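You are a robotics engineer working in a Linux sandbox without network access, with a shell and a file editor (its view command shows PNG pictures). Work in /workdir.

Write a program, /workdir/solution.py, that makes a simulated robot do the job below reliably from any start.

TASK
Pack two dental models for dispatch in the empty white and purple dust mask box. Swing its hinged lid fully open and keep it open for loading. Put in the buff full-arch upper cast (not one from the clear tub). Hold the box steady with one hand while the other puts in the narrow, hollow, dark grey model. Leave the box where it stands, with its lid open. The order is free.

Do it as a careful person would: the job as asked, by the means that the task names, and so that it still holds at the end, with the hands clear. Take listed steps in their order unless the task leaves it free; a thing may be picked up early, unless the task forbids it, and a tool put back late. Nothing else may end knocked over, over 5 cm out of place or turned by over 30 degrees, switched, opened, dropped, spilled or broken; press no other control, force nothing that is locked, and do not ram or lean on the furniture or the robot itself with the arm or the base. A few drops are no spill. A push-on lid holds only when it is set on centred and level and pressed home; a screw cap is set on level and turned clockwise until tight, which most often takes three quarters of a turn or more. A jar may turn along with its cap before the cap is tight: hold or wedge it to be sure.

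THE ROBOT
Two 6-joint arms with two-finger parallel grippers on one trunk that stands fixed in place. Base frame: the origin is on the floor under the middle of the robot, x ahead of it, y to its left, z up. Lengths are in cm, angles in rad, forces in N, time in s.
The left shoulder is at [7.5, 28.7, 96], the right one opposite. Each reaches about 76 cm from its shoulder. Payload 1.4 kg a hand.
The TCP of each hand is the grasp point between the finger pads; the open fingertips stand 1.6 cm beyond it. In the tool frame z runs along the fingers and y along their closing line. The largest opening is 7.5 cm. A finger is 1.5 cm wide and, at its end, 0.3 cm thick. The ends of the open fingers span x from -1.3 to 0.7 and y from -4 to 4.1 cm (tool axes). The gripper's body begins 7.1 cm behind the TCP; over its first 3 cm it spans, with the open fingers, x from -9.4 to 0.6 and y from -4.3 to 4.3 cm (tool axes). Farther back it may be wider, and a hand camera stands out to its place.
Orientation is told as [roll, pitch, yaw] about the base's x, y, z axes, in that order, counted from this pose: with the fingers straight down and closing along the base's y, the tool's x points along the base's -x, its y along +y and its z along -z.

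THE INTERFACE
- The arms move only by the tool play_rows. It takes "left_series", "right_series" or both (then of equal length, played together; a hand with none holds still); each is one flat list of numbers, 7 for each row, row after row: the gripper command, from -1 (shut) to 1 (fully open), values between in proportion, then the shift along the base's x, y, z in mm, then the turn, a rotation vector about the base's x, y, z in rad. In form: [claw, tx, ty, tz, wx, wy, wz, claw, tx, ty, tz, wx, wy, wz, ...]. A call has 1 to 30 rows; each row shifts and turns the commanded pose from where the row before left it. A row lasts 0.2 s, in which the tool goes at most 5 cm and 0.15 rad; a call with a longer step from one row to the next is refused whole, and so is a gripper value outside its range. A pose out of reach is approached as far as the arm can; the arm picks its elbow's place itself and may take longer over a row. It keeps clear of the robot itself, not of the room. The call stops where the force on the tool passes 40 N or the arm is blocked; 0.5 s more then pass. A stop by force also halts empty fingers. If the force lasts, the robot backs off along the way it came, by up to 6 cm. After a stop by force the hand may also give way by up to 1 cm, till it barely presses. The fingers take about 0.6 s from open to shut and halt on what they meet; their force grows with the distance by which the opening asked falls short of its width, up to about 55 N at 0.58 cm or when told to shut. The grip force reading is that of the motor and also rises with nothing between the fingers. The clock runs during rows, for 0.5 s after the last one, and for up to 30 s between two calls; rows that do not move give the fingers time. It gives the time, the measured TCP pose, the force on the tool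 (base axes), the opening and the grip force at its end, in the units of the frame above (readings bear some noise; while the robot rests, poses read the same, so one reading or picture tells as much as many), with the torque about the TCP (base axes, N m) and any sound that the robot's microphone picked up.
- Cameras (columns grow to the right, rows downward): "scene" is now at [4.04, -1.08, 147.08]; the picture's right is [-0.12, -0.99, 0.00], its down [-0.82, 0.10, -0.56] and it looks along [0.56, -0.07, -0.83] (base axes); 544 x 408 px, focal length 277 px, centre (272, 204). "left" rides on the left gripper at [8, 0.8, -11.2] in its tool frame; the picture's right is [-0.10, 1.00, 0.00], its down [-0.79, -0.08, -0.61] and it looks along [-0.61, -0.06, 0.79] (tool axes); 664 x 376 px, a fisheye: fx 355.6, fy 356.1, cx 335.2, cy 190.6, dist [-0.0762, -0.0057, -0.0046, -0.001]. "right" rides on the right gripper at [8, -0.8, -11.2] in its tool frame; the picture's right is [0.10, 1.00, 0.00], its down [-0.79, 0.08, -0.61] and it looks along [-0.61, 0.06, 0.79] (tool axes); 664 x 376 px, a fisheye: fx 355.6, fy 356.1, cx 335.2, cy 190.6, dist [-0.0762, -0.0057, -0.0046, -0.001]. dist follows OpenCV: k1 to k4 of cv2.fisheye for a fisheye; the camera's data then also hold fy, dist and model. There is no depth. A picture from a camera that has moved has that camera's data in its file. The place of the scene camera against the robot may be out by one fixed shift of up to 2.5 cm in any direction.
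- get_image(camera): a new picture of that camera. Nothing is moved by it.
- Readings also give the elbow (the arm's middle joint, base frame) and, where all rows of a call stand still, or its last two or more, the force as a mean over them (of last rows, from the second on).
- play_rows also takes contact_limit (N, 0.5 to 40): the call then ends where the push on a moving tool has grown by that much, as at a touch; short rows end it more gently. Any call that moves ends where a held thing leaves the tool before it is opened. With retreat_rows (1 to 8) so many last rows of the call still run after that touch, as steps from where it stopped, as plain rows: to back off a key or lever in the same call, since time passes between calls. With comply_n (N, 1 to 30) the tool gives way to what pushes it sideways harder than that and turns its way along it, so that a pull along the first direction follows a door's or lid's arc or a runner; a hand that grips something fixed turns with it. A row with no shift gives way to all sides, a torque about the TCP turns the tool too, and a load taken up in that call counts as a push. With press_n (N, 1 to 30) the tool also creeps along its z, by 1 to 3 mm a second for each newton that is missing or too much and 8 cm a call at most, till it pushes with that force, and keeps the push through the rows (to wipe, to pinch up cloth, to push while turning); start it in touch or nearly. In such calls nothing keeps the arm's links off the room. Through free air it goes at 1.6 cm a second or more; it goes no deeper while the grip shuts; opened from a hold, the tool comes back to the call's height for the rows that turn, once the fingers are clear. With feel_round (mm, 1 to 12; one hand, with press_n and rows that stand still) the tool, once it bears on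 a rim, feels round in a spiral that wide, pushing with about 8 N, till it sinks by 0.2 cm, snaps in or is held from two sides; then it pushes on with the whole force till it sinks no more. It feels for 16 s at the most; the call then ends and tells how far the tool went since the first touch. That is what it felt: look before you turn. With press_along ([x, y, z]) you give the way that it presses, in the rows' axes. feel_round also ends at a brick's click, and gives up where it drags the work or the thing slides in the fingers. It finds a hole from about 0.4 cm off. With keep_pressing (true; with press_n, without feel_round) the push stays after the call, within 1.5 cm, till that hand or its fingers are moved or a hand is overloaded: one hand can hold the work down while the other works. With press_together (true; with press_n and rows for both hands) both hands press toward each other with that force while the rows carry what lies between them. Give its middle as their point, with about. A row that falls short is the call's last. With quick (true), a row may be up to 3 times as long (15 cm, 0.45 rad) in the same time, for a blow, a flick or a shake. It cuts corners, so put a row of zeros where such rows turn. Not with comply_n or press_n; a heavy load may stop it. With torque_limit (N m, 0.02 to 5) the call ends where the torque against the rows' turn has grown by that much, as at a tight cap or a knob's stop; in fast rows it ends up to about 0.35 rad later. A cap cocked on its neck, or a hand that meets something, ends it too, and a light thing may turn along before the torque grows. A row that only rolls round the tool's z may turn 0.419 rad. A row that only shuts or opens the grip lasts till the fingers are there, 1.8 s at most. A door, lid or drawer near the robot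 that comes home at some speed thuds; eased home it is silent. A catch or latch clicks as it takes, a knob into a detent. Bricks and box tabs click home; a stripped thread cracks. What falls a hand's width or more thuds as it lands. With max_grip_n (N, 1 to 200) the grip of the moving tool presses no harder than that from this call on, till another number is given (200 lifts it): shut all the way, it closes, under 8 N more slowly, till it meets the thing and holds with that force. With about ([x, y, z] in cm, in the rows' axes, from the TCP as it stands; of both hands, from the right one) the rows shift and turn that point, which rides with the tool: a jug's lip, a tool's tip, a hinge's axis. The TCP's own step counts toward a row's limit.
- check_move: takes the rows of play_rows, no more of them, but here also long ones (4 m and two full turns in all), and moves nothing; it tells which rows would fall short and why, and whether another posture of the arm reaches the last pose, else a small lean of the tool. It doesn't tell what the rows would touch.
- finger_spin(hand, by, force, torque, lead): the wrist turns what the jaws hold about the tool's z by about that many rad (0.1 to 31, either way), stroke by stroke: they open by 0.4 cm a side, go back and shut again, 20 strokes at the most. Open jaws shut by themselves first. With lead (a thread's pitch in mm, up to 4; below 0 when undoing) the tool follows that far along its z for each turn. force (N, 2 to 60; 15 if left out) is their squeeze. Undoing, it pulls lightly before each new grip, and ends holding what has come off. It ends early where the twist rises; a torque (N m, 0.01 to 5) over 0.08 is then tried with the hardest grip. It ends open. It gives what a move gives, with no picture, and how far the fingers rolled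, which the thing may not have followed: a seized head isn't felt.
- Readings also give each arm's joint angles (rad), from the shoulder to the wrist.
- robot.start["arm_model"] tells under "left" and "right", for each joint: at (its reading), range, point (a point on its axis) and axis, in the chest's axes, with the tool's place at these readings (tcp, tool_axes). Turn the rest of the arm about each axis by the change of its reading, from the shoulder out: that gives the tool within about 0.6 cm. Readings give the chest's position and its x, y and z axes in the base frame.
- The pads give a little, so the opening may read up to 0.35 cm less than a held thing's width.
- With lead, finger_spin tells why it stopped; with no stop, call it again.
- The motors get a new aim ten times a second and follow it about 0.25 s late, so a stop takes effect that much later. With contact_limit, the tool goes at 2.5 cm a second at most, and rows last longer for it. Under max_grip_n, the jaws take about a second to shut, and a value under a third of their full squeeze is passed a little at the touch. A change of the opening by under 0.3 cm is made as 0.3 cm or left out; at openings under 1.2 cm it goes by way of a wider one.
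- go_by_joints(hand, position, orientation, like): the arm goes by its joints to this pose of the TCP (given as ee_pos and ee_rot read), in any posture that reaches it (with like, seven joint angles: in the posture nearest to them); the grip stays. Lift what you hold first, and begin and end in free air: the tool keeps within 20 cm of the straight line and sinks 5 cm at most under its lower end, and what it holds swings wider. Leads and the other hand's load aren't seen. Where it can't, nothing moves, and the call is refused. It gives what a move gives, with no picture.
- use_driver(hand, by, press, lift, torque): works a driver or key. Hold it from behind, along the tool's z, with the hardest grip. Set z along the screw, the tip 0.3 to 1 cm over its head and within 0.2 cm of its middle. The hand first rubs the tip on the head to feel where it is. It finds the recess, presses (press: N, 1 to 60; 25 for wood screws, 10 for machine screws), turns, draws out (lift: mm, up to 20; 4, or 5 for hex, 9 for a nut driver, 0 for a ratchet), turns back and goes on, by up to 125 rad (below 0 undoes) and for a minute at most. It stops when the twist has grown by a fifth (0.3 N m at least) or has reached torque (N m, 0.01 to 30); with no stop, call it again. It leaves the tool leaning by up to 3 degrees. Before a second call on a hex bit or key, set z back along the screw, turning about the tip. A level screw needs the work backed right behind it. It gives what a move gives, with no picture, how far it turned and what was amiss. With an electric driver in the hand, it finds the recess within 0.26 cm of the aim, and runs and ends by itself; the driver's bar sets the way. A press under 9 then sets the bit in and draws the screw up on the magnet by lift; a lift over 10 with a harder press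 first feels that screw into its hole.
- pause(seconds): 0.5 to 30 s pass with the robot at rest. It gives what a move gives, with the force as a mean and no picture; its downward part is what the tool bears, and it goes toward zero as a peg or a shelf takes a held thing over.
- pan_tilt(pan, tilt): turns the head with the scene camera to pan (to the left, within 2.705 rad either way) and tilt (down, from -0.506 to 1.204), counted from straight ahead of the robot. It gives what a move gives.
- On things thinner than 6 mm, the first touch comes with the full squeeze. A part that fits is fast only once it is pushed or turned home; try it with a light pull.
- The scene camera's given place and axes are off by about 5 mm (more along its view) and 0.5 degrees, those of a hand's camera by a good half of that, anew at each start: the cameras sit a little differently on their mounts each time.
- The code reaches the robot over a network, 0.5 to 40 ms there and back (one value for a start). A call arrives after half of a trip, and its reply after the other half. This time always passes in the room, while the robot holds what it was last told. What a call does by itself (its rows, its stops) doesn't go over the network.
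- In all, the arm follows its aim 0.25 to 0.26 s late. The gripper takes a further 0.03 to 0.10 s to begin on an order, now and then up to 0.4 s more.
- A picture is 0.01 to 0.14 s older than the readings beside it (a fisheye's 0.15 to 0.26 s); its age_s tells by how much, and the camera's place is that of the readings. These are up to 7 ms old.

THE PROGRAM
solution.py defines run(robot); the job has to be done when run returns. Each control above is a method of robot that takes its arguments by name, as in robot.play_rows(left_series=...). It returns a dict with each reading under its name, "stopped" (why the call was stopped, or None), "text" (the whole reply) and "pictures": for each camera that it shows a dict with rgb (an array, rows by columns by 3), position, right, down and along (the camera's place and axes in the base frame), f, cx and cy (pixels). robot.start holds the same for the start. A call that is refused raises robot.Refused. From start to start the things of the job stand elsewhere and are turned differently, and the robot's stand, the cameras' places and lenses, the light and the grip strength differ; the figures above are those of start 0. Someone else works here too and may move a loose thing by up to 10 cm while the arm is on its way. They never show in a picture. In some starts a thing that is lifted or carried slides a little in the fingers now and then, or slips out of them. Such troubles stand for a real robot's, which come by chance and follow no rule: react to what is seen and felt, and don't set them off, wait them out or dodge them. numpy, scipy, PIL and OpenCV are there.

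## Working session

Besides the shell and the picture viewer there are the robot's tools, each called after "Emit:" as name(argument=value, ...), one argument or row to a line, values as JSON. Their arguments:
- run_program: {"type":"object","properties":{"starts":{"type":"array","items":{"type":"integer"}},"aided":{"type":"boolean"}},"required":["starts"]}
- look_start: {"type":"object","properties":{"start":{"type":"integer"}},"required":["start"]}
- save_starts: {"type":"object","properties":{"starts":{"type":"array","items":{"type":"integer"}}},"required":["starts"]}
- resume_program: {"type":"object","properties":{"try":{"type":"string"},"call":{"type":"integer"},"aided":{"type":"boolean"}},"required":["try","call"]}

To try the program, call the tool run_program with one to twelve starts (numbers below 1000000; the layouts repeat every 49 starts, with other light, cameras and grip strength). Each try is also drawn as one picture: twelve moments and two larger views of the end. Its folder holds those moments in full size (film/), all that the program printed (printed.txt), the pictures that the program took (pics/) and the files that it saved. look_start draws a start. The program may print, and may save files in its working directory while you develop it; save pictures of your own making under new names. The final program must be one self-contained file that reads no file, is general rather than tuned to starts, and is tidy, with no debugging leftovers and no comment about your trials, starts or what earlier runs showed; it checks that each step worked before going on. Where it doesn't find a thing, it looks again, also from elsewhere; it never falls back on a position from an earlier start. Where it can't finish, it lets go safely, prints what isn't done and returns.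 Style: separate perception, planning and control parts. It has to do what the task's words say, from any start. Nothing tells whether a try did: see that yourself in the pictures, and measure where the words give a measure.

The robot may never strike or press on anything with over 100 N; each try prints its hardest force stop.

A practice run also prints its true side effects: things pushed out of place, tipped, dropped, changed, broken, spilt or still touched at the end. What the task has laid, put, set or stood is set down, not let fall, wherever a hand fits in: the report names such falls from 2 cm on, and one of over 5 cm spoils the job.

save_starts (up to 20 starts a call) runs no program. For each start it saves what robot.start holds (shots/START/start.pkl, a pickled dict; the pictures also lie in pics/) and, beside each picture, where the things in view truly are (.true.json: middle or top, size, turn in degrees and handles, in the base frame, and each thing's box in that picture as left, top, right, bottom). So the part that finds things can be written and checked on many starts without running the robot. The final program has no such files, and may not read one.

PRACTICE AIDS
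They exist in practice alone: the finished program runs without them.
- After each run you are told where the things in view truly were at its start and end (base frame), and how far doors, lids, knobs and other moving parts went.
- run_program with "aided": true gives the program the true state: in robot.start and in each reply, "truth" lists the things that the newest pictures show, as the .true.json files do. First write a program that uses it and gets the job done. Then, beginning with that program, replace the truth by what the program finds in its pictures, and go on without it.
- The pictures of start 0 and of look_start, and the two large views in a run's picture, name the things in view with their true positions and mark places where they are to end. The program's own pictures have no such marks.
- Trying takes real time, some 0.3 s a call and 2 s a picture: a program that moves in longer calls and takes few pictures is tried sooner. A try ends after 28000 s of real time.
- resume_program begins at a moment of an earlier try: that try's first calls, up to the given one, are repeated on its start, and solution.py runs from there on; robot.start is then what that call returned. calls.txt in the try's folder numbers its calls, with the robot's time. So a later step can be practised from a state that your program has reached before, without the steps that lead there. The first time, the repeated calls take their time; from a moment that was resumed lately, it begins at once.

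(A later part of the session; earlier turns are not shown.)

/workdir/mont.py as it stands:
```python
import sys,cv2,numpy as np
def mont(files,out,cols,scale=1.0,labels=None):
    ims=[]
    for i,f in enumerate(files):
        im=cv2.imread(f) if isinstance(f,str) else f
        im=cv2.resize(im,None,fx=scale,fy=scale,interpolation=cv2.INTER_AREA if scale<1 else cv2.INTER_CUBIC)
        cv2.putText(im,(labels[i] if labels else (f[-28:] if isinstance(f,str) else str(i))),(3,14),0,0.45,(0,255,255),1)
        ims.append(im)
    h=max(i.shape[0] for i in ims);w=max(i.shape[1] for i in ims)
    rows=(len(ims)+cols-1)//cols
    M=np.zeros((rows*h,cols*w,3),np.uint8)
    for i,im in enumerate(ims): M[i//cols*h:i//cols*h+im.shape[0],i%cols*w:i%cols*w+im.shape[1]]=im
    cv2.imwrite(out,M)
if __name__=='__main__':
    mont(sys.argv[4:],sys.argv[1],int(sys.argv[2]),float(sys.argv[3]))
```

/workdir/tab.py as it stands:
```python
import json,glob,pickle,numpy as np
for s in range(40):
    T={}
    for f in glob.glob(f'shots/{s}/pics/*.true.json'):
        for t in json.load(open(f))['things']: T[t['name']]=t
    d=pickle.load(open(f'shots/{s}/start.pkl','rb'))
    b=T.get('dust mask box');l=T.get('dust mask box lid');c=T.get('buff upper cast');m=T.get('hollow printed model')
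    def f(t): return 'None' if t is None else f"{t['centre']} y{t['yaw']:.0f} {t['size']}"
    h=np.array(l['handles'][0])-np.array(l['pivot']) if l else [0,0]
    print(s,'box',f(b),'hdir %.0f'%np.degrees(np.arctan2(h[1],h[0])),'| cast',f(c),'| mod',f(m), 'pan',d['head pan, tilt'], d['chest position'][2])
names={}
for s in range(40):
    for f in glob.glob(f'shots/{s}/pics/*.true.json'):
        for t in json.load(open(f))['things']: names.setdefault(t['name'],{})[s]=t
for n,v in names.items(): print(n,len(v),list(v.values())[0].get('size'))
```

```bash
cd /workdir; cat src/b_see.py; cat lib.py
```

```text
# =====================================================================================
# Perception
# =====================================================================================

@dataclass(frozen=True)
class Offset:
    """How a tool truly lies against its reading: a shift of the TCP and a turn about it."""
    shift: np.ndarray
    turn: np.ndarray

    def true(self, read):
        return read[0] + self.shift, rotation(self.turn) @ read[1]

    def read(self, true):
        return true[0] - self.shift, rotation(-self.turn) @ true[1]


NO_OFFSET = Offset(np.zeros(3), np.zeros(3))


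class View:
    """One picture with its camera. A hand's camera also knows the tool's pose as read and its gap."""

    def __init__(self, picture, tool=None, gap=FULL_GAP, mount=np.zeros(3)):
        self.pose = (np.asarray(picture["position"], float) + (0 if tool is None else tool[1] @ mount),
                     np.stack([unit(picture[k]) for k in ("right", "down", "along")], 1))
        self.focal = np.array([picture["f"], picture.get("fy", picture["f"])], float)
        self.bend = np.asarray(picture["dist"], float) if picture.get("model") == "fisheye" else None
        self.centre = np.array([picture["cx"], picture["cy"]], float) - 0.5
        self.tool, self.gap = tool, gap
        self.rgb = np.asarray(picture["rgb"])
        self.shape = self.rgb.shape[:2]
        self.own = self._own_hand() if tool is not None else np.zeros(self.shape, bool)
        self._measure_colours()

    def _measure_colours(self):
        """Lightness, redness and blueness as logarithms against the bright, plain surroundings."""
        smooth = cv2.GaussianBlur(self.rgb.astype(np.float32), (0, 0), 0.7 if self.bend is None else 1.0)
        logs = np.log(smooth + 6)
        value = smooth.mean(2)
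        plain = ~self.own & (value > np.percentile(value[~self.own], 45)) & (value < 240)
        if not plain.any():
            plain = ~self.own
        red, blue, light = logs[..., 0] - logs[..., 1], logs[..., 2] - logs[..., 1], np.log(value + 6)
        self.red, self.blue, self.light = (c - np.median(c[plain]) for c in (red, blue, light))
        self.purple = np.clip(np.minimum(self.blue, 3 * (self.red + 0.12)) / 0.45, 0, 1)
        self.dark = ndimage.binary_opening((self.light < -0.85) & (self.blue < 0.22), iterations=1)

    def _own_hand(self):
        """The pixels that the camera's own hand covers, and those outside the lens's circle."""
        mask = np.zeros(self.shape, np.uint8)
        pieces = [np.array(outline((-9.5, -4.4), (0.9, 4.4), -7.0, 1) + outline((-9.5, -4.4), (0.9, 4.4), -10, 1))]
        for sign in (-1, 1):
            rings = [np.array(outline((low, self.gap / 2), (high, self.gap / 2 + thick), z, 1)) * [1, sign, 1]
                     for z, low, high, thick in FINGER]
            pieces += [np.vstack(pair) for pair in zip(rings, rings[1:])]
        for piece in pieces:
            pixels = self.pixels(carried(self.tool, piece))
            cv2.fillConvexPoly(mask, cv2.convexHull(np.round(pixels).astype(np.int32)), 1)
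        rows, columns = np.indices(self.shape)
        rim = np.hypot(columns - self.centre[0], rows - self.centre[1]) > 0.9 * self.focal[0]
        return (cv2.dilate(mask, np.ones((11, 11), np.uint8)) > 0) | rim

    def camera(self, offset=NO_OFFSET):
        """The camera's pose once the offset of what carries it is allowed for."""
        if self.tool is None:
            return offset.true(self.pose)
        return compose(offset.true(self.tool), compose(inverse(self.tool), self.pose))

    def pixels(self, points, camera=None):
        position, axes = camera or self.pose
        local = (points - position) @ axes
        if self.bend is None:
            flat = local[..., :2] / np.maximum(local[..., 2:], 1e-3)
        else:
            radius = np.hypot(local[..., 0], local[..., 1]) + 1e-9
            angle = np.arctan2(radius, local[..., 2])
            flat = local[..., :2] * (angle * self._stretch(np.minimum(angle, 1.2)) / radius)[..., None]
        return flat * self.focal + self.centre

    def rays(self, pixels, camera=None):
        flat = (np.asarray(pixels, float) - self.centre) / self.focal
        if self.bend is None:
            local = unit(np.concatenate([flat, np.ones_like(flat[..., :1])], -1))
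        else:
            angle = bent = np.linalg.norm(flat, axis=-1, keepdims=True) + 1e-9
            for _ in range(6):
                angle = bent / self._stretch(np.minimum(angle, 1.2))
            local = np.concatenate([flat / bent * np.sin(angle), np.cos(angle)], -1)
        return local @ (camera or self.pose)[1].T

    def _stretch(self, angle):
        square = angle * angle
        k = self.bend
        return 1 + square * (k[0] + square * (k[1] + square * (k[2] + square * k[3])))

    def on_level(self, pixels, height, camera=None):
        """Where the rays through these pixels meet a level plane."""
        position = (camera or self.pose)[0]
        rays = self.rays(pixels, camera)
        return position + rays * ((height - position[2]) / np.minimum(rays[..., 2], -0.02))[..., None]

    def sample(self, image, pixels, outside=0.0):
        """An image's values at pixel positions of any leading shape."""
        flat = np.clip(pixels.reshape(-1, 2), -9, 9999).astype(np.float32)
        count = len(flat)
        flat = np.concatenate([flat, np.zeros((512 - count % 512, 2), np.float32)]).reshape(-1, 512, 2)
        values = cv2.remap(np.asarray(image, np.float32), flat, None, cv2.INTER_LINEAR,
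                           borderMode=cv2.BORDER_CONSTANT, borderValue=(outside,) * 4)
        return values.reshape((-1,) + image.shape[2:])[:count].reshape(pixels.shape[:-1] + image.shape[2:])


# The outline of a finger as its own camera sees it: tool x, y beyond the pad, z.
FINGER_OUTLINE = np.array([[0.6, 1.9, -4.0], [0.55, 1.57, -3.0], [0.5, 1.2, -2.0], [0.45, 0.89, -1.0], [0.4, 0.72, 0.0],
                           [0.33, 0.58, 1.0], [0.3, 0.48, 1.5], [0.3, 0.3, 1.72], [0.2, 0.12, 1.7], [-0.5, 0.0, 1.55],
                           [-1.35, 0.0, 0.35], [-2.25, 0.0, -1.2]])


def mount_shift(views):
    """How far a hand's camera sits from its told place (tool axes), judged by the open fingers' outline."""
    knots = np.arange(len(FINGER_OUTLINE))
    line = np.stack([np.interp(np.arange(0, knots[-1], 0.2), knots, column) for column in FINGER_OUTLINE.T], 1)
    rng = np.random.default_rng(0)
    shifts = rng.normal(size=(1500, 3)) * 0.3
    for reach in (5, 4, 3, 2.5, 2, 2, 2):
        score = -0.5 * (shifts ** 2).sum(1)
        for view in views:
            for sign in (-1, 1):
                points = (line + [0, view.gap / 2, 0]) * [1, sign, 1]
                pixels = view.pixels(carried(view.tool, points - shifts[:, None]))
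                tangent = unit(np.gradient(pixels, axis=1))
                outward = reach * sign * np.stack([-tangent[..., 1], tangent[..., 0]], -1)
                outward *= np.sign(((pixels - pixels.mean(1, keepdims=True)) * outward).sum())
                contrast = view.sample(view.light, pixels + outward) - view.sample(view.light, pixels - outward)
                score += np.clip(contrast, -0.2, 1.2).sum(1)
        best = shifts[np.argsort(-score)[:30]]
        shifts = np.vstack([best, best.repeat(10, 0) + rng.normal(size=(300, 3)) * 0.015 * reach])
    return best[:10].mean(0)


# ---------------------------------------------------------------- the box

def wall_wave(x):
    """Height of the purple wave along the foot of the long walls."""
    return 1.72 - 0.34 * np.sin(1.5 * np.pi * (x / HALF_LENGTH + 1))


def lid_wave(x):
    """Depth of the purple wave along the lid's free edge."""
    return 2.8 - 0.47 * np.sin(1.5 * np.pi * (x / HALF_LENGTH + 1))


def box_surface(origin, rays, lid):
    """For rays in the box's frame: how far off they meet it, on which face (0: none), and if on purple."""
    reach = np.full(rays.shape[:-1], np.inf)
    face = np.zeros(rays.shape[:-1], int)
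    purple = np.zeros(rays.shape[:-1], bool)
    to_lid = inverse(lid_pose(lid))
    body = (origin, rays, (-HALF_LENGTH, -HALF_WIDTH, 0), (HALF_LENGTH, HALF_WIDTH, RIM))
    cover = (to_lid[0] + to_lid[1] @ origin, rays @ to_lid[1].T, (-HALF_LENGTH, -LID_DEPTH, 0), (HALF_LENGTH, 0, CARD))
    number = 0
    for is_lid, (start, along, low, high) in enumerate((body, cover)):
        for axis in range(3):
            for upper in (0, 1):
                number += 1
                if not is_lid and axis == 2 and upper:
                    continue
                step = along[..., axis]
                distance = ((high if upper else low)[axis] - start[axis]) / np.where(np.abs(step) < 1e-9, 1e-9, step)
                point = start + along * distance[..., None]
                hit = (distance > 0) & (distance < reach)
                for other in {0, 1, 2} - {axis}:
                    hit &= (point[..., other] >= low[other]) & (point[..., other] <= high[other])
                outer = (step < 0) == bool(upper)
                if is_lid:
                    inked = (axis == 2 and bool(upper)) & (point[..., 1] + LID_DEPTH < lid_wave(point[..., 0]))
                else:
                    inked = (axis == 0) | ((axis == 1) & (point[..., 2] < wall_wave(point[..., 0])))
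                reach[hit], face[hit], purple[hit] = distance[hit], number, (inked & outer)[hit]
    return reach, face, purple


@lru_cache(maxsize=None)
def box_edges(spacing):
    """Points along the box's edges and printed lines, a point further along each, and which lie on the lid."""
    lines = []

    def add(function, length, on_lid=False):
        count = max(2, int(length / spacing))
        for share in (np.arange(count) + 0.5) / count:
            lines.append((*function(2 * share - 1), *function(2 * share - 0.998), on_lid))

    for sign in (-1, 1):
        for z in (0, RIM):
            add(lambda t: (t * HALF_LENGTH, sign * HALF_WIDTH, z), 2 * HALF_LENGTH)
            add(lambda t: (sign * HALF_LENGTH, t * HALF_WIDTH, z), 2 * HALF_WIDTH)
        for end in (-1, 1):
            add(lambda t: (end * HALF_LENGTH, sign * HALF_WIDTH, RIM * (t + 1) / 2), RIM)
        add(lambda t: (t * HALF_LENGTH, sign * HALF_WIDTH, wall_wave(t * HALF_LENGTH)), 2 * HALF_LENGTH)
        add(lambda t: (sign * HALF_LENGTH, HALF_WIDTH * (t - 1), CARD), LID_DEPTH, True)
        add(lambda t: (t * HALF_LENGTH, HALF_WIDTH * (sign - 1), CARD), 2 * HALF_LENGTH, True)
    add(lambda t: (t * HALF_LENGTH, lid_wave(t * HALF_LENGTH) - LID_DEPTH, CARD), 2 * HALF_LENGTH, True)
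    lines = np.array(lines, float)
    return lines[:, :3], lines[:, 3:6], lines[:, 6] > 0


@dataclass(frozen=True)
class Sighting:
    """The box as one camera saw it, that camera's offset, and how well the picture bore it out."""
    box: Box
    offset: Offset
    support: float = 0.0
    share: float = 0.0
    doubt: float = np.inf

    def read(self, pose_in_box):
        """The reading at which the tool has this pose in the box's frame."""
        return self.offset.read(compose(self.box.pose, pose_in_box))

    def in_box(self, read):
        return compose(inverse(self.box.pose), self.offset.true(read))


class BoxFitter:
    """Lays the box's edges onto a picture. The state is x, y, yaw, lid, offset shift, offset turn."""

    def __init__(self, view, hidden=None):
        self.view = view
        self.edges = box_edges(0.45 if view.tool is not None else 0.6)
        blocked = view.own | ndimage.binary_dilation(view.dark, iterations=2 if view.tool is None else 4)
        if hidden is not None:
            blocked = blocked | hidden
        self.layers = np.dstack([view.light, 1.5 * view.red, 1.5 * view.blue, view.purple])
        self.free = (~blocked).astype(np.float32)

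    @staticmethod
    def _split(state):
        return Box(*state[:4]), Offset(state[4:7], state[7:])

    def _locate(self, state):
        """The edge points in the box's frame, the camera in that frame, and the points' pixels."""
        box, offset = self._split(state)
        camera = compose(inverse(box.pose), self.view.camera(offset))
        points, ahead, on_lid = self.edges
        both = np.stack([points, ahead])
        both[:, on_lid] = carried(lid_pose(box.lid), both[:, on_lid])
        return both[0], camera, self.view.pixels(both, camera)

    def _profiles(self, state, span):
        """For each edge point in sight: how its pixel moves with the state, and the contrast across it."""
        view = self.view
        points, camera, (pixels, ahead) = self._locate(state)
        tangent = unit(ahead - pixels)
        normal = np.stack([-tangent[:, 1], tangent[:, 0]], 1)
        aside = 1.0 if view.tool is None else 1.8
        probes = np.stack([pixels, pixels - aside * normal, pixels + aside * normal])
        reach, face, purple = box_surface(camera[0], view.rays(probes, camera), state[3])
        distance = np.linalg.norm(points - camera[0], axis=1)
        ink = purple[2].astype(float) - purple[1]
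        seen = (reach[0] > distance - 0.35) & ((face[1] != face[2]) | (ink != 0))
        seen &= view.sample(self.free, pixels) > (0.5 if span < 8 else -1)
        seen &= (np.abs(pixels - view.centre) < view.centre + span / 2).all(1)
        moves = np.stack([((self._locate(state + 1e-3 * step)[2][0] - pixels) * normal).sum(1) * 1e3
                          for step in np.eye(len(state))], 1)[seen]
        across = np.arange(-span - 1, span + 2)
        along = np.array([-1.0, 0, 1]) * (1 if view.tool is None else 2.5)
        grid = (pixels[seen, None, None] + across[:, None, None] * normal[seen, None, None]
                + along[:, None] * tangent[seen, None, None])
        colours = view.sample(self.layers, grid).mean(2)
        free = view.sample(self.free, grid).min(2) > 0.99
        free = free[:, 2:] & free[:, :-2]
        change = colours[:, 2:] - colours[:, :-2]
        plain = np.linalg.norm(change[..., :3], axis=-1)
        inked = np.maximum(change[..., 3] * ink[seen, None], 0)
        plain, inked = plain ** 2 / (plain ** 2 + 0.07 ** 2), inked / (inked + 0.12)
        is_ink = (ink[seen] != 0)[:, None]
        response = np.where(is_ink, 0.35 * plain + 1.25 * inked, 0.8 * plain * (np.abs(change[..., 3]) < 0.15))
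        steep = np.where(is_ink, np.abs(change[..., 3]), 0) + np.linalg.norm(change[..., :3], axis=-1)
        return moves, response * free, steep * free, free, is_ink[:, 0]

    def _search(self, state, prior, spread, span, scale, rng):
        """A wide search over small motions of all the edges at once."""
        moves, response, _, free, _ = self._profiles(state, span)
        if len(moves) < 10:
            return [state]
        response = np.where(free, response, 0.2)
        rows = np.arange(len(moves))
        steps = rng.normal(size=(3000, len(state))) * spread * scale
        steps[0] = 0
        for blur in (span / 7, span / 11, span / 18, span / 30):
            table = ndimage.maximum_filter1d(response, 1 + 2 * int(blur / 2), axis=1)
            table = np.pad(ndimage.gaussian_filter1d(table, max(blur / 2, 0.7), axis=1), ((0, 0), (1, 1)), constant_values=0.1)
            for _ in range(2):
                columns = np.clip(np.round(steps @ moves.T).astype(int) + span + 1, 0, 2 * span + 2)
                score = table[rows, columns].sum(1) - 0.8 * (((state + steps - prior) / spread) ** 2).sum(1)
                best = steps[np.argsort(-score)[:60]]
                picks = rng.integers(0, len(best), (3, 700))
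                steps = np.vstack([best, best[picks[0]] + 0.55 * (best[picks[1]] - best[picks[2]])])
        return [state + best[0]]

    def _polish(self, state, prior, spread, span):
        """One weighted least-squares step onto the nearest strong edges."""
        moves, response, steep, free, is_ink = self._profiles(state, span)
        information = np.diag(spread ** -2.0)
        if len(moves) < 10:
            return state, information, 0.0, 0.0
        across = np.arange(-span, span + 1)
        rows = np.arange(len(moves))
        peak = np.argmax(response * np.sqrt(steep) * np.exp(-(across / span) ** 2), 1).clip(1, 2 * span - 1)
        before, at, after = (steep[rows, peak + k] for k in (-1, 0, 1))
        shift = across[peak] + np.clip((after - before) / np.maximum(2 * (2 * at - before - after), 1e-6), -0.5, 0.5)
        strength = response[rows, peak] * (free[rows, peak - 1] & free[rows, peak + 1])
        step = np.zeros(len(state))
        for width in (span, span / 2, span / 3, span / 3):
            weight = 0.15 * strength ** 2 / (1 + ((shift - moves @ step) / width) ** 2) ** 2
            total = information + moves.T @ (moves * weight[:, None])
            step = np.linalg.solve(total, moves.T @ (weight * shift) + information @ (prior - state))
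        agreeing = strength * (np.abs(shift - moves @ step) < 1.3)
        return state + step, total, agreeing.sum(), agreeing.sum() / np.where(is_ink, 1.3, 0.7).sum()

    def fit(self, box, offset, spread, tries=2):
        """The best sighting near a guess; spread holds the guess's doubt for each part of the state."""
        prior = np.concatenate([[box.x, box.y, box.yaw, box.lid], offset.shift, offset.turn])
        spread = np.asarray(spread, float)
        rng = np.random.default_rng(0)
        spans = (56, 24, 10) if self.view.tool is not None else (10,)
        best = None
        for attempt in range(tries + 1):
            state = prior.copy()
            for stage, span in enumerate(spans if attempt else spans[-1:]):
                scale = 1.2 * span / spans[0]
                state = self._search(state, prior, spread, span, scale, rng)[0]
            for span in (5, 4, 3, 3):
                state, information, support, share = self._polish(state, prior, spread, span)
            merit = support * share - (((state - prior) / spread) ** 2).sum()
            if best is None or merit > best[0]:
                best = merit, state, information, support, share
        _, state, information, support, share = best
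        return Sighting(*self._split(state), support, share, self._doubt(state, information))

    def _doubt(self, state, information):
        """The largest standard deviation of the fingertips' place against the box."""
        if self.view.tool is None:
            return float(np.sqrt(np.linalg.inv(information)[[0, 1], [0, 1]].max()))

        def tip(values):
            return carried(Sighting(*self._split(values)).in_box(self.view.tool), TIP[None])[0]

        slope = np.stack([(tip(state + 1e-3 * step) - tip(state)) * 1e3 for step in np.eye(len(state))], 1)
        return float(np.sqrt(np.linalg.eigvalsh(slope @ np.linalg.solve(information, slope.T))[-1]))


def spread_of(place, yaw, lid, shift=1e-3, turn=1e-4):
    return np.array([place, place, yaw, lid] + [shift] * 3 + [turn] * 3)


def ink_match(view, box, offset, span):
    """Slide the box's purple print over the picture: how well it matches at best, and the box there."""
    camera = view.camera(offset)
    middle = np.round(view.pixels(box.middle + 2 * UP, camera)).astype(int)
    half = int(16 * view.focal[0] / np.linalg.norm(box.middle - camera[0]))
    steps = np.arange(-half, half + 1)
    grid = np.stack(np.meshgrid(steps, steps), -1) + middle
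    local = compose(inverse(box.pose), camera)
    _, face, purple = box_surface(local[0], view.rays(grid, local), box.lid)
    ink = cv2.GaussianBlur(purple.astype(np.float32), (0, 0), 1.2)
    near = cv2.dilate((face > 0).astype(np.float32), np.ones((13, 13), np.uint8))
    steps = np.arange(-half - span, half + span + 1)
    seen = view.sample(cv2.GaussianBlur(view.purple, (0, 0), 0.9), np.stack(np.meshgrid(steps, steps), -1) + middle)
    match = 2 * cv2.matchTemplate(seen, ink, cv2.TM_CCORR)
    match /= cv2.matchTemplate(seen ** 2, near, cv2.TM_CCORR) + (ink ** 2).sum() + 5
    _, score, _, corner = cv2.minMaxLoc(match)
    height = box.middle[2] + 2
    shift = view.on_level(middle + np.array(corner) - span, height, camera) - view.on_level(middle, height, camera)
    return score, replace(box, x=box.x + shift[0], y=box.y + shift[1])


def search_box(view, offset, lids, yaws=np.arange(0, 2 * np.pi, np.pi / 18)):
    """Look for the box all over a picture of the head camera, with its lid near one of the given angles."""
    camera = view.camera(offset)
    mass = cv2.GaussianBlur(ndimage.minimum_filter(view.purple * (view.light > -1.9), 2) ** 2, (0, 0), 7)
    rows, columns = np.indices(view.shape)
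    spots = view.on_level(np.stack([columns, rows], -1), BENCH_Z + RIM / 2, camera)
    mass[np.hypot(spots[..., 0] - 55, spots[..., 1]) > 45] = 0
    x, y, _ = spots[np.unravel_index(np.argmax(mass), mass.shape)]
    guesses = [ink_match(view, Box(x, y, yaw, lid), offset, 36) for yaw in yaws for lid in lids]
    guesses = sorted(guesses, key=lambda guess: -guess[0])[:6]
    fitter = BoxFitter(view)
    found = []
    for _, guess in guesses:
        guess = ink_match(view, guess, offset, 6)[1]
        sighting = fitter.fit(guess, offset, spread_of(0.8, 0.1, 0.25 if len(lids) > 1 else 0.02), tries=1)
        found.append((ink_match(view, sighting.box, offset, 1)[0] + sighting.share, sighting))
    merit, sighting = max(found, key=lambda pair: pair[0])
    return sighting if merit > 0.9 else None

import glob,pickle,json,time,sys
for f in sorted(glob.glob('/workdir/src/[a-c]*.py')): exec(compile(open(f).read(),f,'exec'))
from mont import mont
np.set_printoptions(precision=2,suppress=True,linewidth=200)
def readpose(r,h): return np.array(r[h+'_ee_pos'],float),Rotation.from_euler('xyz',r[h+'_ee_rot']).as_matrix()@FINGERS_DOWN
def loadsnap(f,mount=np.zeros(3)):
    S=pickle.load(open(f,'rb'));h=S['name']
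    v=View(S['cam']) if h=='scene' else View(S['cam'],readpose(S['read'],h),S['read'][h+'_finger_gap'],mount)
    b=S['truth'].get('dust mask box');l=S['truth'].get('dust mask box lid')
    return S,v,(Box(*b['centre'][:2],np.radians(b['yaw']),np.radians(l['now'])) if b and l else None)
def drawbox(v,s,im=None,col=(0,255,0),gain=1.3):
    if im is None:
        im=np.clip(v.rgb[...,::-1]*gain,0,255).astype(np.uint8)
        cs,_=cv2.findContours(v.own.astype(np.uint8),cv2.RETR_LIST,cv2.CHAIN_APPROX_NONE);cv2.drawContours(im,cs,-1,(255,255,0),1)
    f=BoxFitter(v);st=np.concatenate([[s.box.x,s.box.y,s.box.yaw,s.box.lid],s.offset.shift,s.offset.turn])
    P,cam,(px,_)=f._locate(st);r=box_surface(cam[0],unit(P-cam[0]),s.box.lid)[0]
    for p in px[r>np.linalg.norm(P-cam[0],axis=1)-.35]: cv2.circle(im,tuple(int(x) for x in np.round(p)),0 if v.tool is None else 1,col,-1)
    return im
def layout(s):
    T={}
    for f in glob.glob(f'/workdir/shots/{s}/pics/*.true.json'):
        for t in json.load(open(f))['things']: T[t['name']]=t
    b=T['dust mask box'];return Box(*b['centre'][:2],np.radians(b['yaw'])),T
```

```bash
cd /workdir; cat dev/base.py; cat dev/x6.py; cat loft.py; python tab.py | head -50
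```

```text
import numpy as np, cv2, pickle
from scipy.spatial.transform import Rotation as Rot
DOWN=np.diag([-1.,1.,-1.])
SIGN={'left':-1.,'right':1.}
BASE={'left':np.array([6.,30.,96.]),'right':np.array([6.,-30.,96.])}
WRIST=np.array([-4.4,0,-16.63])
LO=np.array([-2.583,-1.536,0.035,-1.536,0.035,-2.059]);HI=np.array([3.019,2.059,3.054,1.536,3.107,2.059])
def rpy2R(r): return Rot.from_euler('xyz',r).as_matrix()@DOWN
def R2rpy(R): return Rot.from_matrix(R@DOWN).as_euler('xyz')
def unit(v): v=np.asarray(v,float); return v/np.linalg.norm(v,axis=-1,keepdims=True)
def ik(side,p,R):
    sg=SIGN[side];W=p+R@WRIST-BASE[side]
    az=np.arctan2(W[...,1],W[...,0]);c,s=np.cos(az),np.sin(az)
    z=R[...,2];zr=z[...,0]*c+z[...,1]*s
    lat=lambda v:-v[...,0]*s+v[...,1]*c
    e5=np.arctan2(z[...,2],zr)
    r=np.hypot(W[...,0],W[...,1])-2-7.4*np.cos(e5);h=W[...,2]-7.4*np.sin(e5)
    d=np.hypot(r,h)
    a=np.arccos(np.clip((26.4**2+d*d-25.225**2)/(2*26.4*d),-1,1));b=np.arccos(np.clip((25.225**2+d*d-26.4**2)/(2*25.225*d),-1,1))
    g=np.arctan2(h,r)
    q1=np.pi/2-(g+a);q3=1.811-q1-(g-b);q4=np.pi/2-q1-q3-e5
    q=np.stack([sg*az,q1,q3,q4,np.pi/2-sg*np.arcsin(np.clip(lat(z),-1,1)),sg*np.arctan2(lat(R[...,0]),lat(R[...,1]))],-1)
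    return q,51.625-d
def fk(side,q):
    sg=SIGN[side];az=sg*q[0];er=np.array([np.cos(az),np.sin(az),0]);lat=np.array([-np.sin(az),np.cos(az),0]);up=np.array([0,0,1.])
    d=lambda e:er*np.cos(e)+up*np.sin(e)
    S=BASE[side]+2*er;E=S+26.4*d(np.pi/2-q[1]);J=E+25.225*d(1.811-q[1]-q[2]);e=d(np.pi/2-q[1]-q[2]-q[3]);W=J+7.4*e
    t=-sg*(q[4]-np.pi/2);z=e*np.cos(t)+lat*np.sin(t);y0=lat*np.cos(t)-e*np.sin(t);x0=np.cross(y0,z);r=sg*q[5]
    y=y0*np.cos(r)+x0*-np.sin(r);x=np.cross(y,z);R=np.stack([x,y,z],1)
    return W-R@WRIST,R,(S,E,J,W)
def frame(z,x):
    z=unit(z);y=unit(np.cross(z,x));return np.stack([np.cross(y,z),y,z],-1)
def toolR(az,tilt,roll=0.,side=0.):
    """az: heading, tilt: outward lean, roll about the tool's z"""
    return Rot.from_euler('z',az).as_matrix()@Rot.from_euler('y',-tilt).as_matrix()@Rot.from_euler('x',side).as_matrix()@DOWN@Rot.from_euler('z',roll).as_matrix()
def camR(c): return np.stack([c['right'],c['down'],c['along']],1)
def project(c,P,pos=None,R=None):
    R=camR(c) if R is None else R;pos=np.asarray(c['position']) if pos is None else pos
    X=(np.asarray(P,float)-pos)@R
    if c.get('model')=='fisheye':
        r=np.hypot(X[...,0],X[...,1])+1e-9;t=np.arctan2(r,X[...,2]);k=c['dist'];t2=t*t
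        td=t*(1+t2*(k[0]+t2*(k[1]+t2*(k[2]+t2*k[3]))))
        return np.stack([c['f']*td*X[...,0]/r+c['cx'],c['fy']*td*X[...,1]/r+c['cy']],-1)
    return np.stack([c['f']*X[...,0]/X[...,2]+c['cx'],c['f']*X[...,1]/X[...,2]+c['cy']],-1)
def rays(c,uv,R=None):
    R=camR(c) if R is None else R;uv=np.asarray(uv,float)
    x=(uv[...,0]-c['cx'])/c['f'];y=(uv[...,1]-c['cy'])/c.get('fy',c['f'])
    if c.get('model')=='fisheye':
        td=np.hypot(x,y)+1e-9;t=td.copy();k=c['dist']
        for _ in range(12):
            t2=t*t;t=td/(1+t2*(k[0]+t2*(k[1]+t2*(k[2]+t2*k[3]))));t=np.clip(t,0,1.45)
        v=np.stack([np.sin(t)*x/td,np.sin(t)*y/td,np.cos(t)],-1)
    else: v=unit(np.stack([x,y,np.ones_like(x)],-1))
    return v@R.T
class Dev:
    def __init__(s,robot):
        s.r=robot;s.last=robot.start;s.grip={'left':1.,'right':1.};s.n=0;s.truth={}
        s.cmd={h:s.pose(h) for h in SIGN};s.note(robot.start)
    def note(s,o):
        s.last=o
        for t in o.get('truth',[]) or []:
            s.truth[t['name']]=t
    def pose(s,h): return np.array(s.last[h+'_ee_pos'],float),rpy2R(s.last[h+'_ee_rot'])
    def move(s,goals,step=3.,astep=.12,hold=0,**kw):
        n=1
        for h,(p,R) in goals.items():
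            p0,R0=s.cmd[h];n=max(n,int(np.ceil(np.linalg.norm(p-p0)/step)),int(np.ceil(Rot.from_matrix(R@R0.T).magnitude()/astep)))
        rows={}
        for h,(p,R) in goals.items():
            p0,R0=s.cmd[h];rows[h]=[[s.grip[h],*((p-p0)*10/n),*(Rot.from_matrix(R@R0.T).as_rotvec()/n)]]*n+[[s.grip[h],0,0,0,0,0,0]]*hold
        for i in range(0,n+hold,30):
            o=s.r.play_rows(**{h+'_series':[float(x) for r in v[i:i+30] for x in r] for h,v in rows.items()},**kw);s.note(o)
            if o['stopped']: break
        for h in goals:
            s.cmd[h]=goals[h] if not o['stopped'] else s.pose(h)
            p,R=s.pose(h);print('move',h,'goal',np.round(goals[h][0],2),'err',np.round(p-goals[h][0],2),np.round(np.degrees(Rot.from_matrix(R@goals[h][1].T).as_rotvec()),1),'F',o[h+'_ft_force'],'gap',o[h+'_finger_gap'],o['stopped'],list(o.get('pictures',{})))
        return o
    def snap(s,cam,tag=''):
        o=s.r.get_image(camera=cam)
        if 'left_ee_pos' in o: s.note(o)
        else:
            for t in o.get('truth',[]) or []: s.truth[t['name']]=t
        c=o['pictures'][cam];s.n+=1
        pickle.dump(dict(cam=c,name=cam,read={k:v for k,v in s.last.items() if k not in('pictures',)},truth=dict(s.truth)),open(f'snap{s.n:02d}_{cam}{tag}.pkl','wb'))
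        return c
def jmove(d,goals,hold=1,log=None):
    qs={h:(ik(h,*d.cmd[h])[0],ik(h,*g)[0]) for h,g in goals.items()}
    n=2
    while True:
        rows={};ok=True
        for h,(a,b) in qs.items():
            P=[fk(h,a+(b-a)*t)[:2] for t in np.linspace(0,1,n+1)]
            rows[h]=[[d.grip[h],*((q[0]-p[0])*10),*Rot.from_matrix(q[1]@p[1].T).as_rotvec()] for p,q in zip(P,P[1:])]
            r=np.array(rows[h]);ok&=np.linalg.norm(r[:,1:4],axis=1).max()<35 and np.linalg.norm(r[:,4:],axis=1).max()<.13
            rows[h]+=[[d.grip[h],0,0,0,0,0,0]]*hold
        if ok: break
        n+=1
    for i in range(0,n+hold,30):
        o=d.r.play_rows(**{h+'_series':[float(x) for r in v[i:i+30] for x in r] for h,v in rows.items()});d.note(o)
        t=o['text'].split('\n')
        extra=[l for l in t if not l.startswith(('time','left_','right_','chest','head'))]
        if extra or o['stopped']: print('NOTE',extra,o['stopped'])
    for h in goals:
        d.cmd[h]=goals[h]
        if log is not None: log.append((h,qs[h][0],qs[h][1],np.delete(o[h+'_joint angles'],2),o[h+'_ft_force']))
CAM=np.array([8,0,-11.2]);VIEW=np.array([-.61,0,.79])
def run(robot):
    d=Dev(robot);rng=np.random.default_rng(int(robot.start['left_ee_pos'][0]*100));log=[]
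    park={'left':(np.array([20,48,105.]),toolR(.9,.2)),'right':(np.array([20,-48,105.]),toolR(-.9,.2))}
    jmove(d,park)
    d.note(robot.pan_tilt(pan=0,tilt=.85));d.snap('scene')
    for h,name in(('left','hollow printed model'),('right','buff upper cast')):
        for tgt,N,dist,zmin in((d.truth['dust mask box']['centre'],10,(19,30),88),(d.truth[name]['centre'],10,(19,22),83.5)):
            c=np.array(tgt);k=0
            while k<N:
                az=np.arctan2(c[1]-BASE[h][1],c[0]-6)
                R=toolR(az+rng.uniform(-.7,.7),rng.uniform(-.7,.9),rng.uniform(-2,2),rng.uniform(-.6,.6))
                p=c-R@(CAM+unit(VIEW+[.25,0,.2])*rng.uniform(*dist));q,m=ik(h,p,R)
                if m<2 or (q<LO+.1).any() or (q>HI-.1).any() or p[2]<zmin or (p+R@CAM)[2]<zmin+1 or p[0]<25: continue
                if zmin<85 and np.linalg.norm(p[:2]-d.truth['dust mask box']['centre'][:2])<14: continue
                p0,R0=d.cmd[h];q0=ik(h,p0,R0)[0]
                low=min(min(a[2],(a+b@CAM)[2]) for a,b,_ in (fk(h,q0+(q-q0)*t) for t in np.linspace(0,1,15)))
                if low<83.4: continue
                jmove(d,{h:(p,R)},log=log);d.snap(h,'_box' if zmin>85 else '_obj');k+=1
        p0,R0=d.cmd[h];d.move({h:(p0+[-3,0,6],R0)})
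        jmove(d,{h:park[h]})
    pickle.dump(log,open('log.pkl','wb'))
from lib import *
which=sys.argv[1]
M=pickle.load(open('mounts.pkl','rb'));F=pickle.load(open('fits.pkl','rb'))
h,name={'m':('left','hollow printed model'),'c':('right','buff upper cast')}[which]
views=[]
for s in (28,5,14):
    o=[x for x in F if x[:2]==(s,h)];off=Offset(np.mean([x[3] for x in o],0),np.mean([x[4] for x in o],0))
    T=layout(s)[1][name];pose=np.array([*T['centre'][:2],74]),about(2,np.radians(T['yaw']))
    for f in sorted(glob.glob(f'runs/011_start{s}/snap*{h}_obj.pkl')):
        S,v,b=loadsnap(f,M[s,h]);cam=compose(inverse(pose),v.camera(off))
        c=np.round(v.pixels(np.array([0,0,1.4]),cam)).astype(int);org=c-100
        G=np.stack(np.meshgrid(np.arange(200),np.arange(200)),-1)+org
        L,B,own=v.sample(v.light,G),v.sample(v.blue,G),v.sample(v.own,G,1.)>.1
        near=np.hypot(*(G-c).transpose(2,0,1));ring=(near>75)&(near<100)&~own
        if which=='c': m=B-np.median(B[ring])<-.15
        else:
            bg=cv2.morphologyEx(L,cv2.MORPH_CLOSE,np.ones((75,75)));core=np.percentile(L[near<25],40);m=L<core+np.clip(.42*(bg-core),.2,.6)
        m=ndimage.binary_opening(m&(near<100),iterations=1);lab,n=ndimage.label(m)
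        k=1+np.argmax([((lab==i)&(near<45)).sum() for i in range(1,n+1)]);m=ndimage.binary_fill_holes(lab==k)
        views.append(dict(v=v,cam=cam,org=org,w=np.where(own,0,np.where(m,1.,-1.)).astype(np.float32),m=m,d=np.zeros(3),rgb=v.sample(v.rgb[...,::-1],G),s=s))
if which=='c':
    r0=np.array([(-.6,2.7),(.8,2.4),(1.8,1.6),(2.6,.2),(3.1,-1.4),(3.2,-2.6),(2.3,-2.8),(1.4,-1.9),(.4,-1.7),(-1,-2.3),(-2,-2.1),(-2.7,-1),(-2.5,.5),(-1.7,1.8)])
    r1=r0*.93;r2=np.array([(-.2,1.6),(.8,1.5),(1.6,.9),(2.4,0),(2.9,-1.4),(3.2,-2.8),(2.5,-3),(1.8,-1.2),(.4,-.2),(-1,-1.5),(-1.6,-1.8),(-1.9,-1),(-1.6,.3),(-1,1.2)])
    rings=np.array([r0,r1,r2]);zs=np.array([0,1.5,2.7])
else:
    r2=np.array([(.3,3.7),(1.5,3.1),(.9,1.9),(1.15,-.2),(2.1,-3),(.7,-3),(-.3,-.3),(-.6,2.4)])-[.2,0]
    r0=np.array([(-.2,3.3),(.6,3),(0,1.9),(0,-.2),(1,-3),(.2,-3),(-1,-.3),(-1.2,2.4)]);rings=np.array([r0,(r0+r2)/2+np.array([(0,.2),(.4,0),(.3,0),(.3,0),(.3,0),(-.3,0),(-.3,0),(-.3,0)]),r2]);zs=np.array([0,1.,2.85])
n=rings.shape[1];init=rings.copy()
def verts(r): return np.concatenate([r,np.broadcast_to(zs[:,None,None],(3,n,1))],-1)
def render(w,V):
    p=np.round((w['v'].pixels(V+w['d'],w['cam'])-w['org'])*8).astype(np.int32);im=np.zeros((200,200),np.uint8)
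    for k in range(2):
        q=np.stack([p[k],np.roll(p[k],-1,0),np.roll(p[k+1],-1,0),p[k+1]],1)
        for a in q: cv2.fillConvexPoly(im,a,1,8,3)
    for k in(0,2): cv2.fillPoly(im,[p[k]],1,8,3)
    return im
def sc(w,V): return (cv2.mean(w['w'],render(w,V))[0]*1 if 0 else float((w['w']*render(w,V)).sum()))/w['m'].sum()
def reg(r): d=r-init;return .004*(d**2).sum()+.01*((d-np.roll(d,1,1))**2).sum()+.01*(np.diff(d,axis=0)**2).sum()
for it,step in enumerate([.3,.2,.2,.15,.1,.1,.1,.07,.05,.05]):
    V=verts(rings)
    for w in views:
        f=lambda:sc(w,V)-.04*(w['d']**2).sum();b=f()
        for _ in range(3):
          for j in range(3):
            for sg in(1,-1):
                w['d'][j]+=sg*step*.7;c=f()
                if c>b: b=c
                else: w['d'][j]-=sg*step*.7
        w['sc']=b
    mean=np.mean([w['d'] for w in views],0);rings+=mean[:2];init+=mean[:2]
    for w in views: w['d'][:2]-=mean[:2]
    good=sorted(views,key=lambda w:-w['sc'])[:25]
    f=lambda:sum(sc(w,verts(rings)) for w in good)-reg(rings);b=f()
    for idx in np.ndindex(rings.shape):
        for sg in(1,-1):
            rings[idx]+=sg*step;c=f()
            if c>b: b=c;break
            rings[idx]-=sg*step
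print(which,b/25,mean,np.std([w['d'] for w in views],0),rings.reshape(-1,2).min(0),rings.reshape(-1,2).max(0));print(np.round(rings,2).tolist())
pickle.dump((rings,zs),open(f'loft_{which}.pkl','wb'))
ims=[]
for w in views[::3]:
    im=np.clip(w['rgb']*1.4,0,255).astype(np.uint8)
    for mm,col in((w['m'].astype(np.uint8),(0,0,255)),(render(w,verts(rings)),(0,255,0))): cv2.drawContours(im,cv2.findContours(mm,cv2.RETR_LIST,cv2.CHAIN_APPROX_NONE)[0],-1,col,1)
    ims.append(im[20:180,20:180])
im=np.full((160,160,3),255,np.uint8)
for r,c in zip(rings,((255,0,0),(0,160,0),(0,0,255))): cv2.polylines(im,[np.round(r*[18,-18]+80).astype(np.int32)],True,c)
mont(ims[:9]+[im],f'v/l{which}.png',10,1.1)
0 box [63.0, -5.0, 77.4] y156 [18.5, 9.2, 6.8] hdir 66 | cast [55.6, -20.5, 75.4] y138 [6.3, 6.0, 2.8] | mod [64.1, 18.3, 75.4] y158 [3.8, 7.8, 2.9] pan [-0.124, 0.976] 96.0
1 box [61.9, -0.2, 77.4] y-90 [18.5, 9.2, 6.8] hdir 180 | cast [37.8, -6.8, 75.4] y-133 [6.3, 6.0, 2.8] | mod [56.9, 14.9, 75.4] y-53 [3.8, 7.8, 2.9] pan [0.314, 0.906] 96.01
2 box [69.5, 4.8, 77.4] y-49 [18.5, 9.2, 6.8] hdir -139 | cast [49.8, -21.4, 75.4] y-114 [6.3, 6.0, 2.8] | mod [54.4, 6.0, 75.4] y-166 [3.8, 7.8, 2.9] pan [0.024, 0.953] 95.99
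3 box [60.4, -3.8, 77.4] y175 [18.5, 9.2, 6.8] hdir 85 | cast [47.4, -22.2, 75.4] y160 [6.3, 6.0, 2.8] | mod [46.3, 7.2, 75.4] y-23 [3.8, 7.8, 2.9] pan [0.138, 1.068] 95.99
4 box [63.3, 2.4, 77.4] y-131 [18.5, 9.2, 6.8] hdir 139 | cast [41.3, -9.7, 75.4] y178 [6.3, 6.0, 2.8] | mod [40.3, 19.6, 75.4] y-86 [3.8, 7.8, 2.9] pan [0.195, 1.014] 95.98
5 box [59.4, -3.4, 77.4] y35 [18.5, 9.2, 6.8] hdir -56 | cast [40.2, -14.5, 75.4] y-138 [6.3, 6.0, 2.8] | mod [42.5, 24.2, 75.4] y168 [3.8, 7.8, 2.9] pan [0.0, 1.1] 96.01
6 box [61.0, -2.7, 77.4] y87 [18.5, 9.2, 6.8] hdir -3 | cast [51.6, -27.2, 75.4] y-168 [6.3, 6.0, 2.8] | mod [37.7, 13.6, 75.4] y41 [3.8, 7.8, 2.9] pan [0.133, 0.824] 95.99
7 box [55.9, -1.0, 77.4] y-110 [18.5, 9.2, 6.8] hdir 160 | cast [47.0, -28.9, 75.4] y163 [6.3, 6.0, 2.8] | mod [66.6, 15.6, 75.4] y144 [3.8, 7.8, 2.9] pan [0.005, 0.853] 96.0
8 box [50.7, 1.8, 77.4] y53 [18.5, 9.2, 6.8] hdir -37 | cast [51.9, -26.5, 75.4] y-104 [6.3, 6.0, 2.8] | mod [35.1, 18.4, 75.4] y166 [3.8, 7.8, 2.9] pan [-0.29, 1.164] 96.0
9 box [51.9, 1.9, 77.4] y-45 [18.5, 9.2, 6.8] hdir -134 | cast [41.7, -13.8, 75.4] y-1 [6.3, 6.0, 2.8] | mod [39.6, 23.8, 75.4] y4 [3.8, 7.8, 2.9] pan [-0.047, 0.899] 96.01
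10 box [68.9, 1.1, 77.4] y93 [18.5, 9.2, 6.8] hdir 3 | cast [49.3, -6.6, 75.4] y-1 [6.3, 6.0, 2.8] | mod [48.8, 11.3, 75.4] y138 [3.8, 7.8, 2.9] pan [-0.176, 0.946] 96.01
11 box [67.0, 8.6, 77.4] y81 [18.5, 9.2, 6.8] hdir -9 | cast [46.1, -14.1, 75.4] y113 [6.3, 6.0, 2.8] | mod [48.7, 22.6, 75.4] y172 [3.8, 7.8, 2.9] pan [-0.216, 0.827] 95.99
12 box [62.9, -4.1, 77.4] y33 [18.5, 9.2, 6.8] hdir -57 | cast [44.8, -15.9, 75.4] y-65 [6.3, 6.0, 2.8] | mod [42.4, 9.5, 75.4] y-120 [3.8, 7.8, 2.9] pan [0.126, 0.949] 96.0
13 box [58.5, -2.1, 77.4] y-146 [18.5, 9.2, 6.8] hdir 123 | cast [41.7, -28.2, 75.4] y-17 [6.3, 6.0, 2.8] | mod [39.9, 15.5, 75.4] y44 [3.8, 7.8, 2.9] pan [-0.033, 0.93] 96.0
14 box [65.9, 0.5, 77.4] y-51 [18.5, 9.2, 6.8] hdir -141 | cast [52.3, -28.6, 75.4] y-40 [6.3, 6.0, 2.8] | mod [56.1, 16.6, 75.4] y138 [3.8, 7.8, 2.9] pan [-0.073, 1.018] 95.99
15 box [57.8, 8.6, 77.4] y116 [18.5, 9.2, 6.8] hdir 26 | cast [42.4, -7.8, 75.4] y-130 [6.3, 6.0, 2.8] | mod [42.5, 13.9, 75.4] y88 [3.8, 7.8, 2.9] pan [0.398, 1.091] 96.0
16 box [59.0, 3.6, 77.4] y-59 [18.5, 9.2, 6.8] hdir -148 | cast [57.4, -11.9, 75.4] y-9 [6.3, 6.0, 2.8] | mod [43.0, 14.6, 75.4] y-43 [3.8, 7.8, 2.9] pan [0.122, 1.089] 95.99
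17 box [61.5, 0.2, 77.4] y39 [18.5, 9.2, 6.8] hdir -51 | cast [45.1, -9.2, 75.4] y40 [6.3, 6.0, 2.8] | mod [41.4, 13.5, 75.4] y75 [3.8, 7.8, 2.9] pan [0.101, 1.134] 95.99
18 box [58.1, 12.4, 77.4] y-65 [18.5, 9.2, 6.8] hdir -156 | cast [45.0, -25.7, 75.4] y-14 [6.3, 6.0, 2.8] | mod [34.8, 14.0, 75.4] y-11 [3.8, 7.8, 2.9] pan [0.059, 1.056] 96.01
19 box [64.0, -4.4, 77.4] y121 [18.5, 9.2, 6.8] hdir 32 | cast [47.3, -26.5, 75.4] y-153 [6.3, 6.0, 2.8] | mod [52.2, 11.8, 75.4] y-169 [3.8, 7.8, 2.9] pan [-0.302, 0.831] 96.01
20 box [49.8, -5.8, 77.4] y-50 [18.5, 9.2, 6.8] hdir -140 | cast [40.6, -28.6, 75.4] y-92 [6.3, 6.0, 2.8] | mod [45.2, 13.7, 75.4] y-77 [3.8, 7.8, 2.9] pan [-0.475, 1.127] 96.01
21 box [48.1, -3.7, 77.4] y-155 [18.5, 9.2, 6.8] hdir 114 | cast [47.5, -18.3, 75.4] y-94 [6.3, 6.0, 2.8] | mod [38.1, 14.3, 75.4] y-43 [3.8, 7.8, 2.9] pan [-0.131, 0.915] 96.0
22 box [64.1, 7.5, 77.4] y160 [18.5, 9.2, 6.8] hdir 70 | cast [50.0, -11.7, 75.4] y122 [6.3, 6.0, 2.8] | mod [48.5, 27.4, 75.4] y176 [3.8, 7.8, 2.9] pan [0.25, 1.035] 95.99
23 box [55.8, -4.3, 77.4] y-118 [18.5, 9.2, 6.8] hdir 152 | cast [38.2, -17.7, 75.4] y-79 [6.3, 6.0, 2.8] | mod [41.7, 11.1, 75.4] y-62 [3.8, 7.8, 2.9] pan [0.059, 1.159] 96.0
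24 box [65.4, 2.3, 77.4] y66 [18.5, 9.2, 6.8] hdir -24 | cast [53.3, -30.1, 75.4] y29 [6.3, 6.0, 2.8] | mod [55.5, 18.1, 75.4] y-172 [3.8, 7.8, 2.9] pan [0.108, 1.004] 96.01
25 box [51.7, 6.4, 77.4] y-58 [18.5, 9.2, 6.8] hdir -148 | cast [37.1, -26.0, 75.4] y-142 [6.3, 6.0, 2.8] | mod [35.1, 15.1, 75.4] y127 [3.8, 7.8, 2.9] pan [-0.052, 0.977] 95.98
26 box [57.8, -4.4, 77.4] y-176 [18.5, 9.2, 6.8] hdir 94 | cast [60.4, -26.5, 75.4] y-49 [6.3, 6.0, 2.8] | mod [49.8, 10.4, 75.4] y-130 [3.8, 7.8, 2.9] pan [-0.44, 1.031] 95.99
27 box [59.8, 3.7, 77.4] y-131 [18.5, 9.2, 6.8] hdir 139 | cast [34.1, -7.7, 75.4] y-129 [6.3, 6.0, 2.8] | mod [41.2, 5.5, 75.4] y76 [3.8, 7.8, 2.9] pan [-0.106, 1.061] 96.01
28 box [61.0, 4.0, 77.4] y-90 [18.5, 9.2, 6.8] hdir 180 | cast [39.0, -7.7, 75.4] y-5 [6.3, 6.0, 2.8] | mod [43.3, 26.1, 75.4] y135 [3.8, 7.8, 2.9] pan [0.372, 0.88] 96.0
29 box [50.1, 1.5, 77.4] y-81 [18.5, 9.2, 6.8] hdir -171 | cast [47.7, -31.7, 75.4] y9 [6.3, 6.0, 2.8] | mod [58.3, 19.6, 75.4] y-86 [3.8, 7.8, 2.9] pan [0.101, 1.011] 95.99
30 box [60.7, 4.8, 77.4] y-90 [18.5, 9.2, 6.8] hdir 180 | cast [41.5, -4.9, 75.4] y79 [6.3, 6.0, 2.8] | mod [43.9, 25.0, 75.4] y-116 [3.8, 7.8, 2.9] pan [-0.103, 0.92] 95.99
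31 box [59.3, 6.5, 77.4] y-78 [18.5, 9.2, 6.8] hdir -167 | cast [47.7, -27.4, 75.4] y153 [6.3, 6.0, 2.8] | mod [39.4, 13.9, 75.4] y105 [3.8, 7.8, 2.9] pan [-0.063, 0.89] 96.02
32 box [49.6, -3.4, 77.4] y96 [18.5, 9.2, 6.8] hdir 6 | cast [52.1, -25.2, 75.4] y-64 [6.3, 6.0, 2.8] | mod [35.3, 10.2, 75.4] y94 [3.8, 7.8, 2.9] pan [0.009, 1.052] 96.01
33 box [69.2, 6.5, 77.4] y-55 [18.5, 9.2, 6.8] hdir -145 | cast [56.1, -20.5, 75.4] y18 [6.3, 6.0, 2.8] | mod [46.4, 10.0, 75.4] y-85 [3.8, 7.8, 2.9] pan [-0.241, 0.998] 95.99
34 box [69.0, -3.4, 77.4] y-31 [18.5, 9.2, 6.8] hdir -122 | cast [45.2, -18.2, 75.4] y111 [6.3, 6.0, 2.8] | mod [51.5, 12.0, 75.4] y163 [3.8, 7.8, 2.9] pan [0.229, 0.771] 96.01
35 box [56.5, -2.8, 77.4] y-39 [18.5, 9.2, 6.8] hdir -129 | cast [63.9, -20.7, 75.4] y60 [6.3, 6.0, 2.8] | mod [48.3, 16.5, 75.4] y12 [3.8, 7.8, 2.9] pan [-0.298, 0.923] 96.01
36 box [61.9, -0.1, 77.4] y61 [18.5, 9.2, 6.8] hdir -29 | cast [50.1, -28.3, 75.4] y26 [6.3, 6.0, 2.8] | mod [38.1, 11.7, 75.4] y71 [3.8, 7.8, 2.9] pan [-0.525, 1.201] 96.01
37 box [51.8, 1.7, 77.4] y104 [18.5, 9.2, 6.8] hdir 14 | cast [47.1, -30.6, 75.4] y-177 [6.3, 6.0, 2.8] | mod [44.5, 24.0, 75.4] y95 [3.8, 7.8, 2.9] pan [-0.229, 1.19] 96.01
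38 box [64.1, 7.2, 77.4] y0 [18.5, 9.2, 6.8] hdir -90 | cast [47.9, -11.4, 75.4] y133 [6.3, 6.0, 2.8] | mod [55.2, 17.8, 75.4] y-112 [3.8, 7.8, 2.9] pan [-0.007, 0.796] 95.99
39 box [56.7, -1.2, 77.4] y-103 [18.5, 9.2, 6.8] hdir 167 | cast [35.3, -12.7, 75.4] y-108 [6.3, 6.0, 2.8] | mod [36.6, 20.0, 75.4] y46 [3.8, 7.8, 2.9] pan [0.288, 0.899] 96.0
dust mask box lid 40 None
buff upper cast 40 [6.3, 6.0, 2.8]
dust mask box 40 [18.5, 9.2, 6.8]
hollow printed model 40 [3.8, 7.8, 2.9]
microfibre cloth 1 None
sponge 1 None
small base former 35 [9.0, 6.8, 3.3]
handpiece 1 [2.9, 2.8, 18.2]
collet ring 1 None
white cast scrap 21 [5.8, 2.2, 2.0]
```

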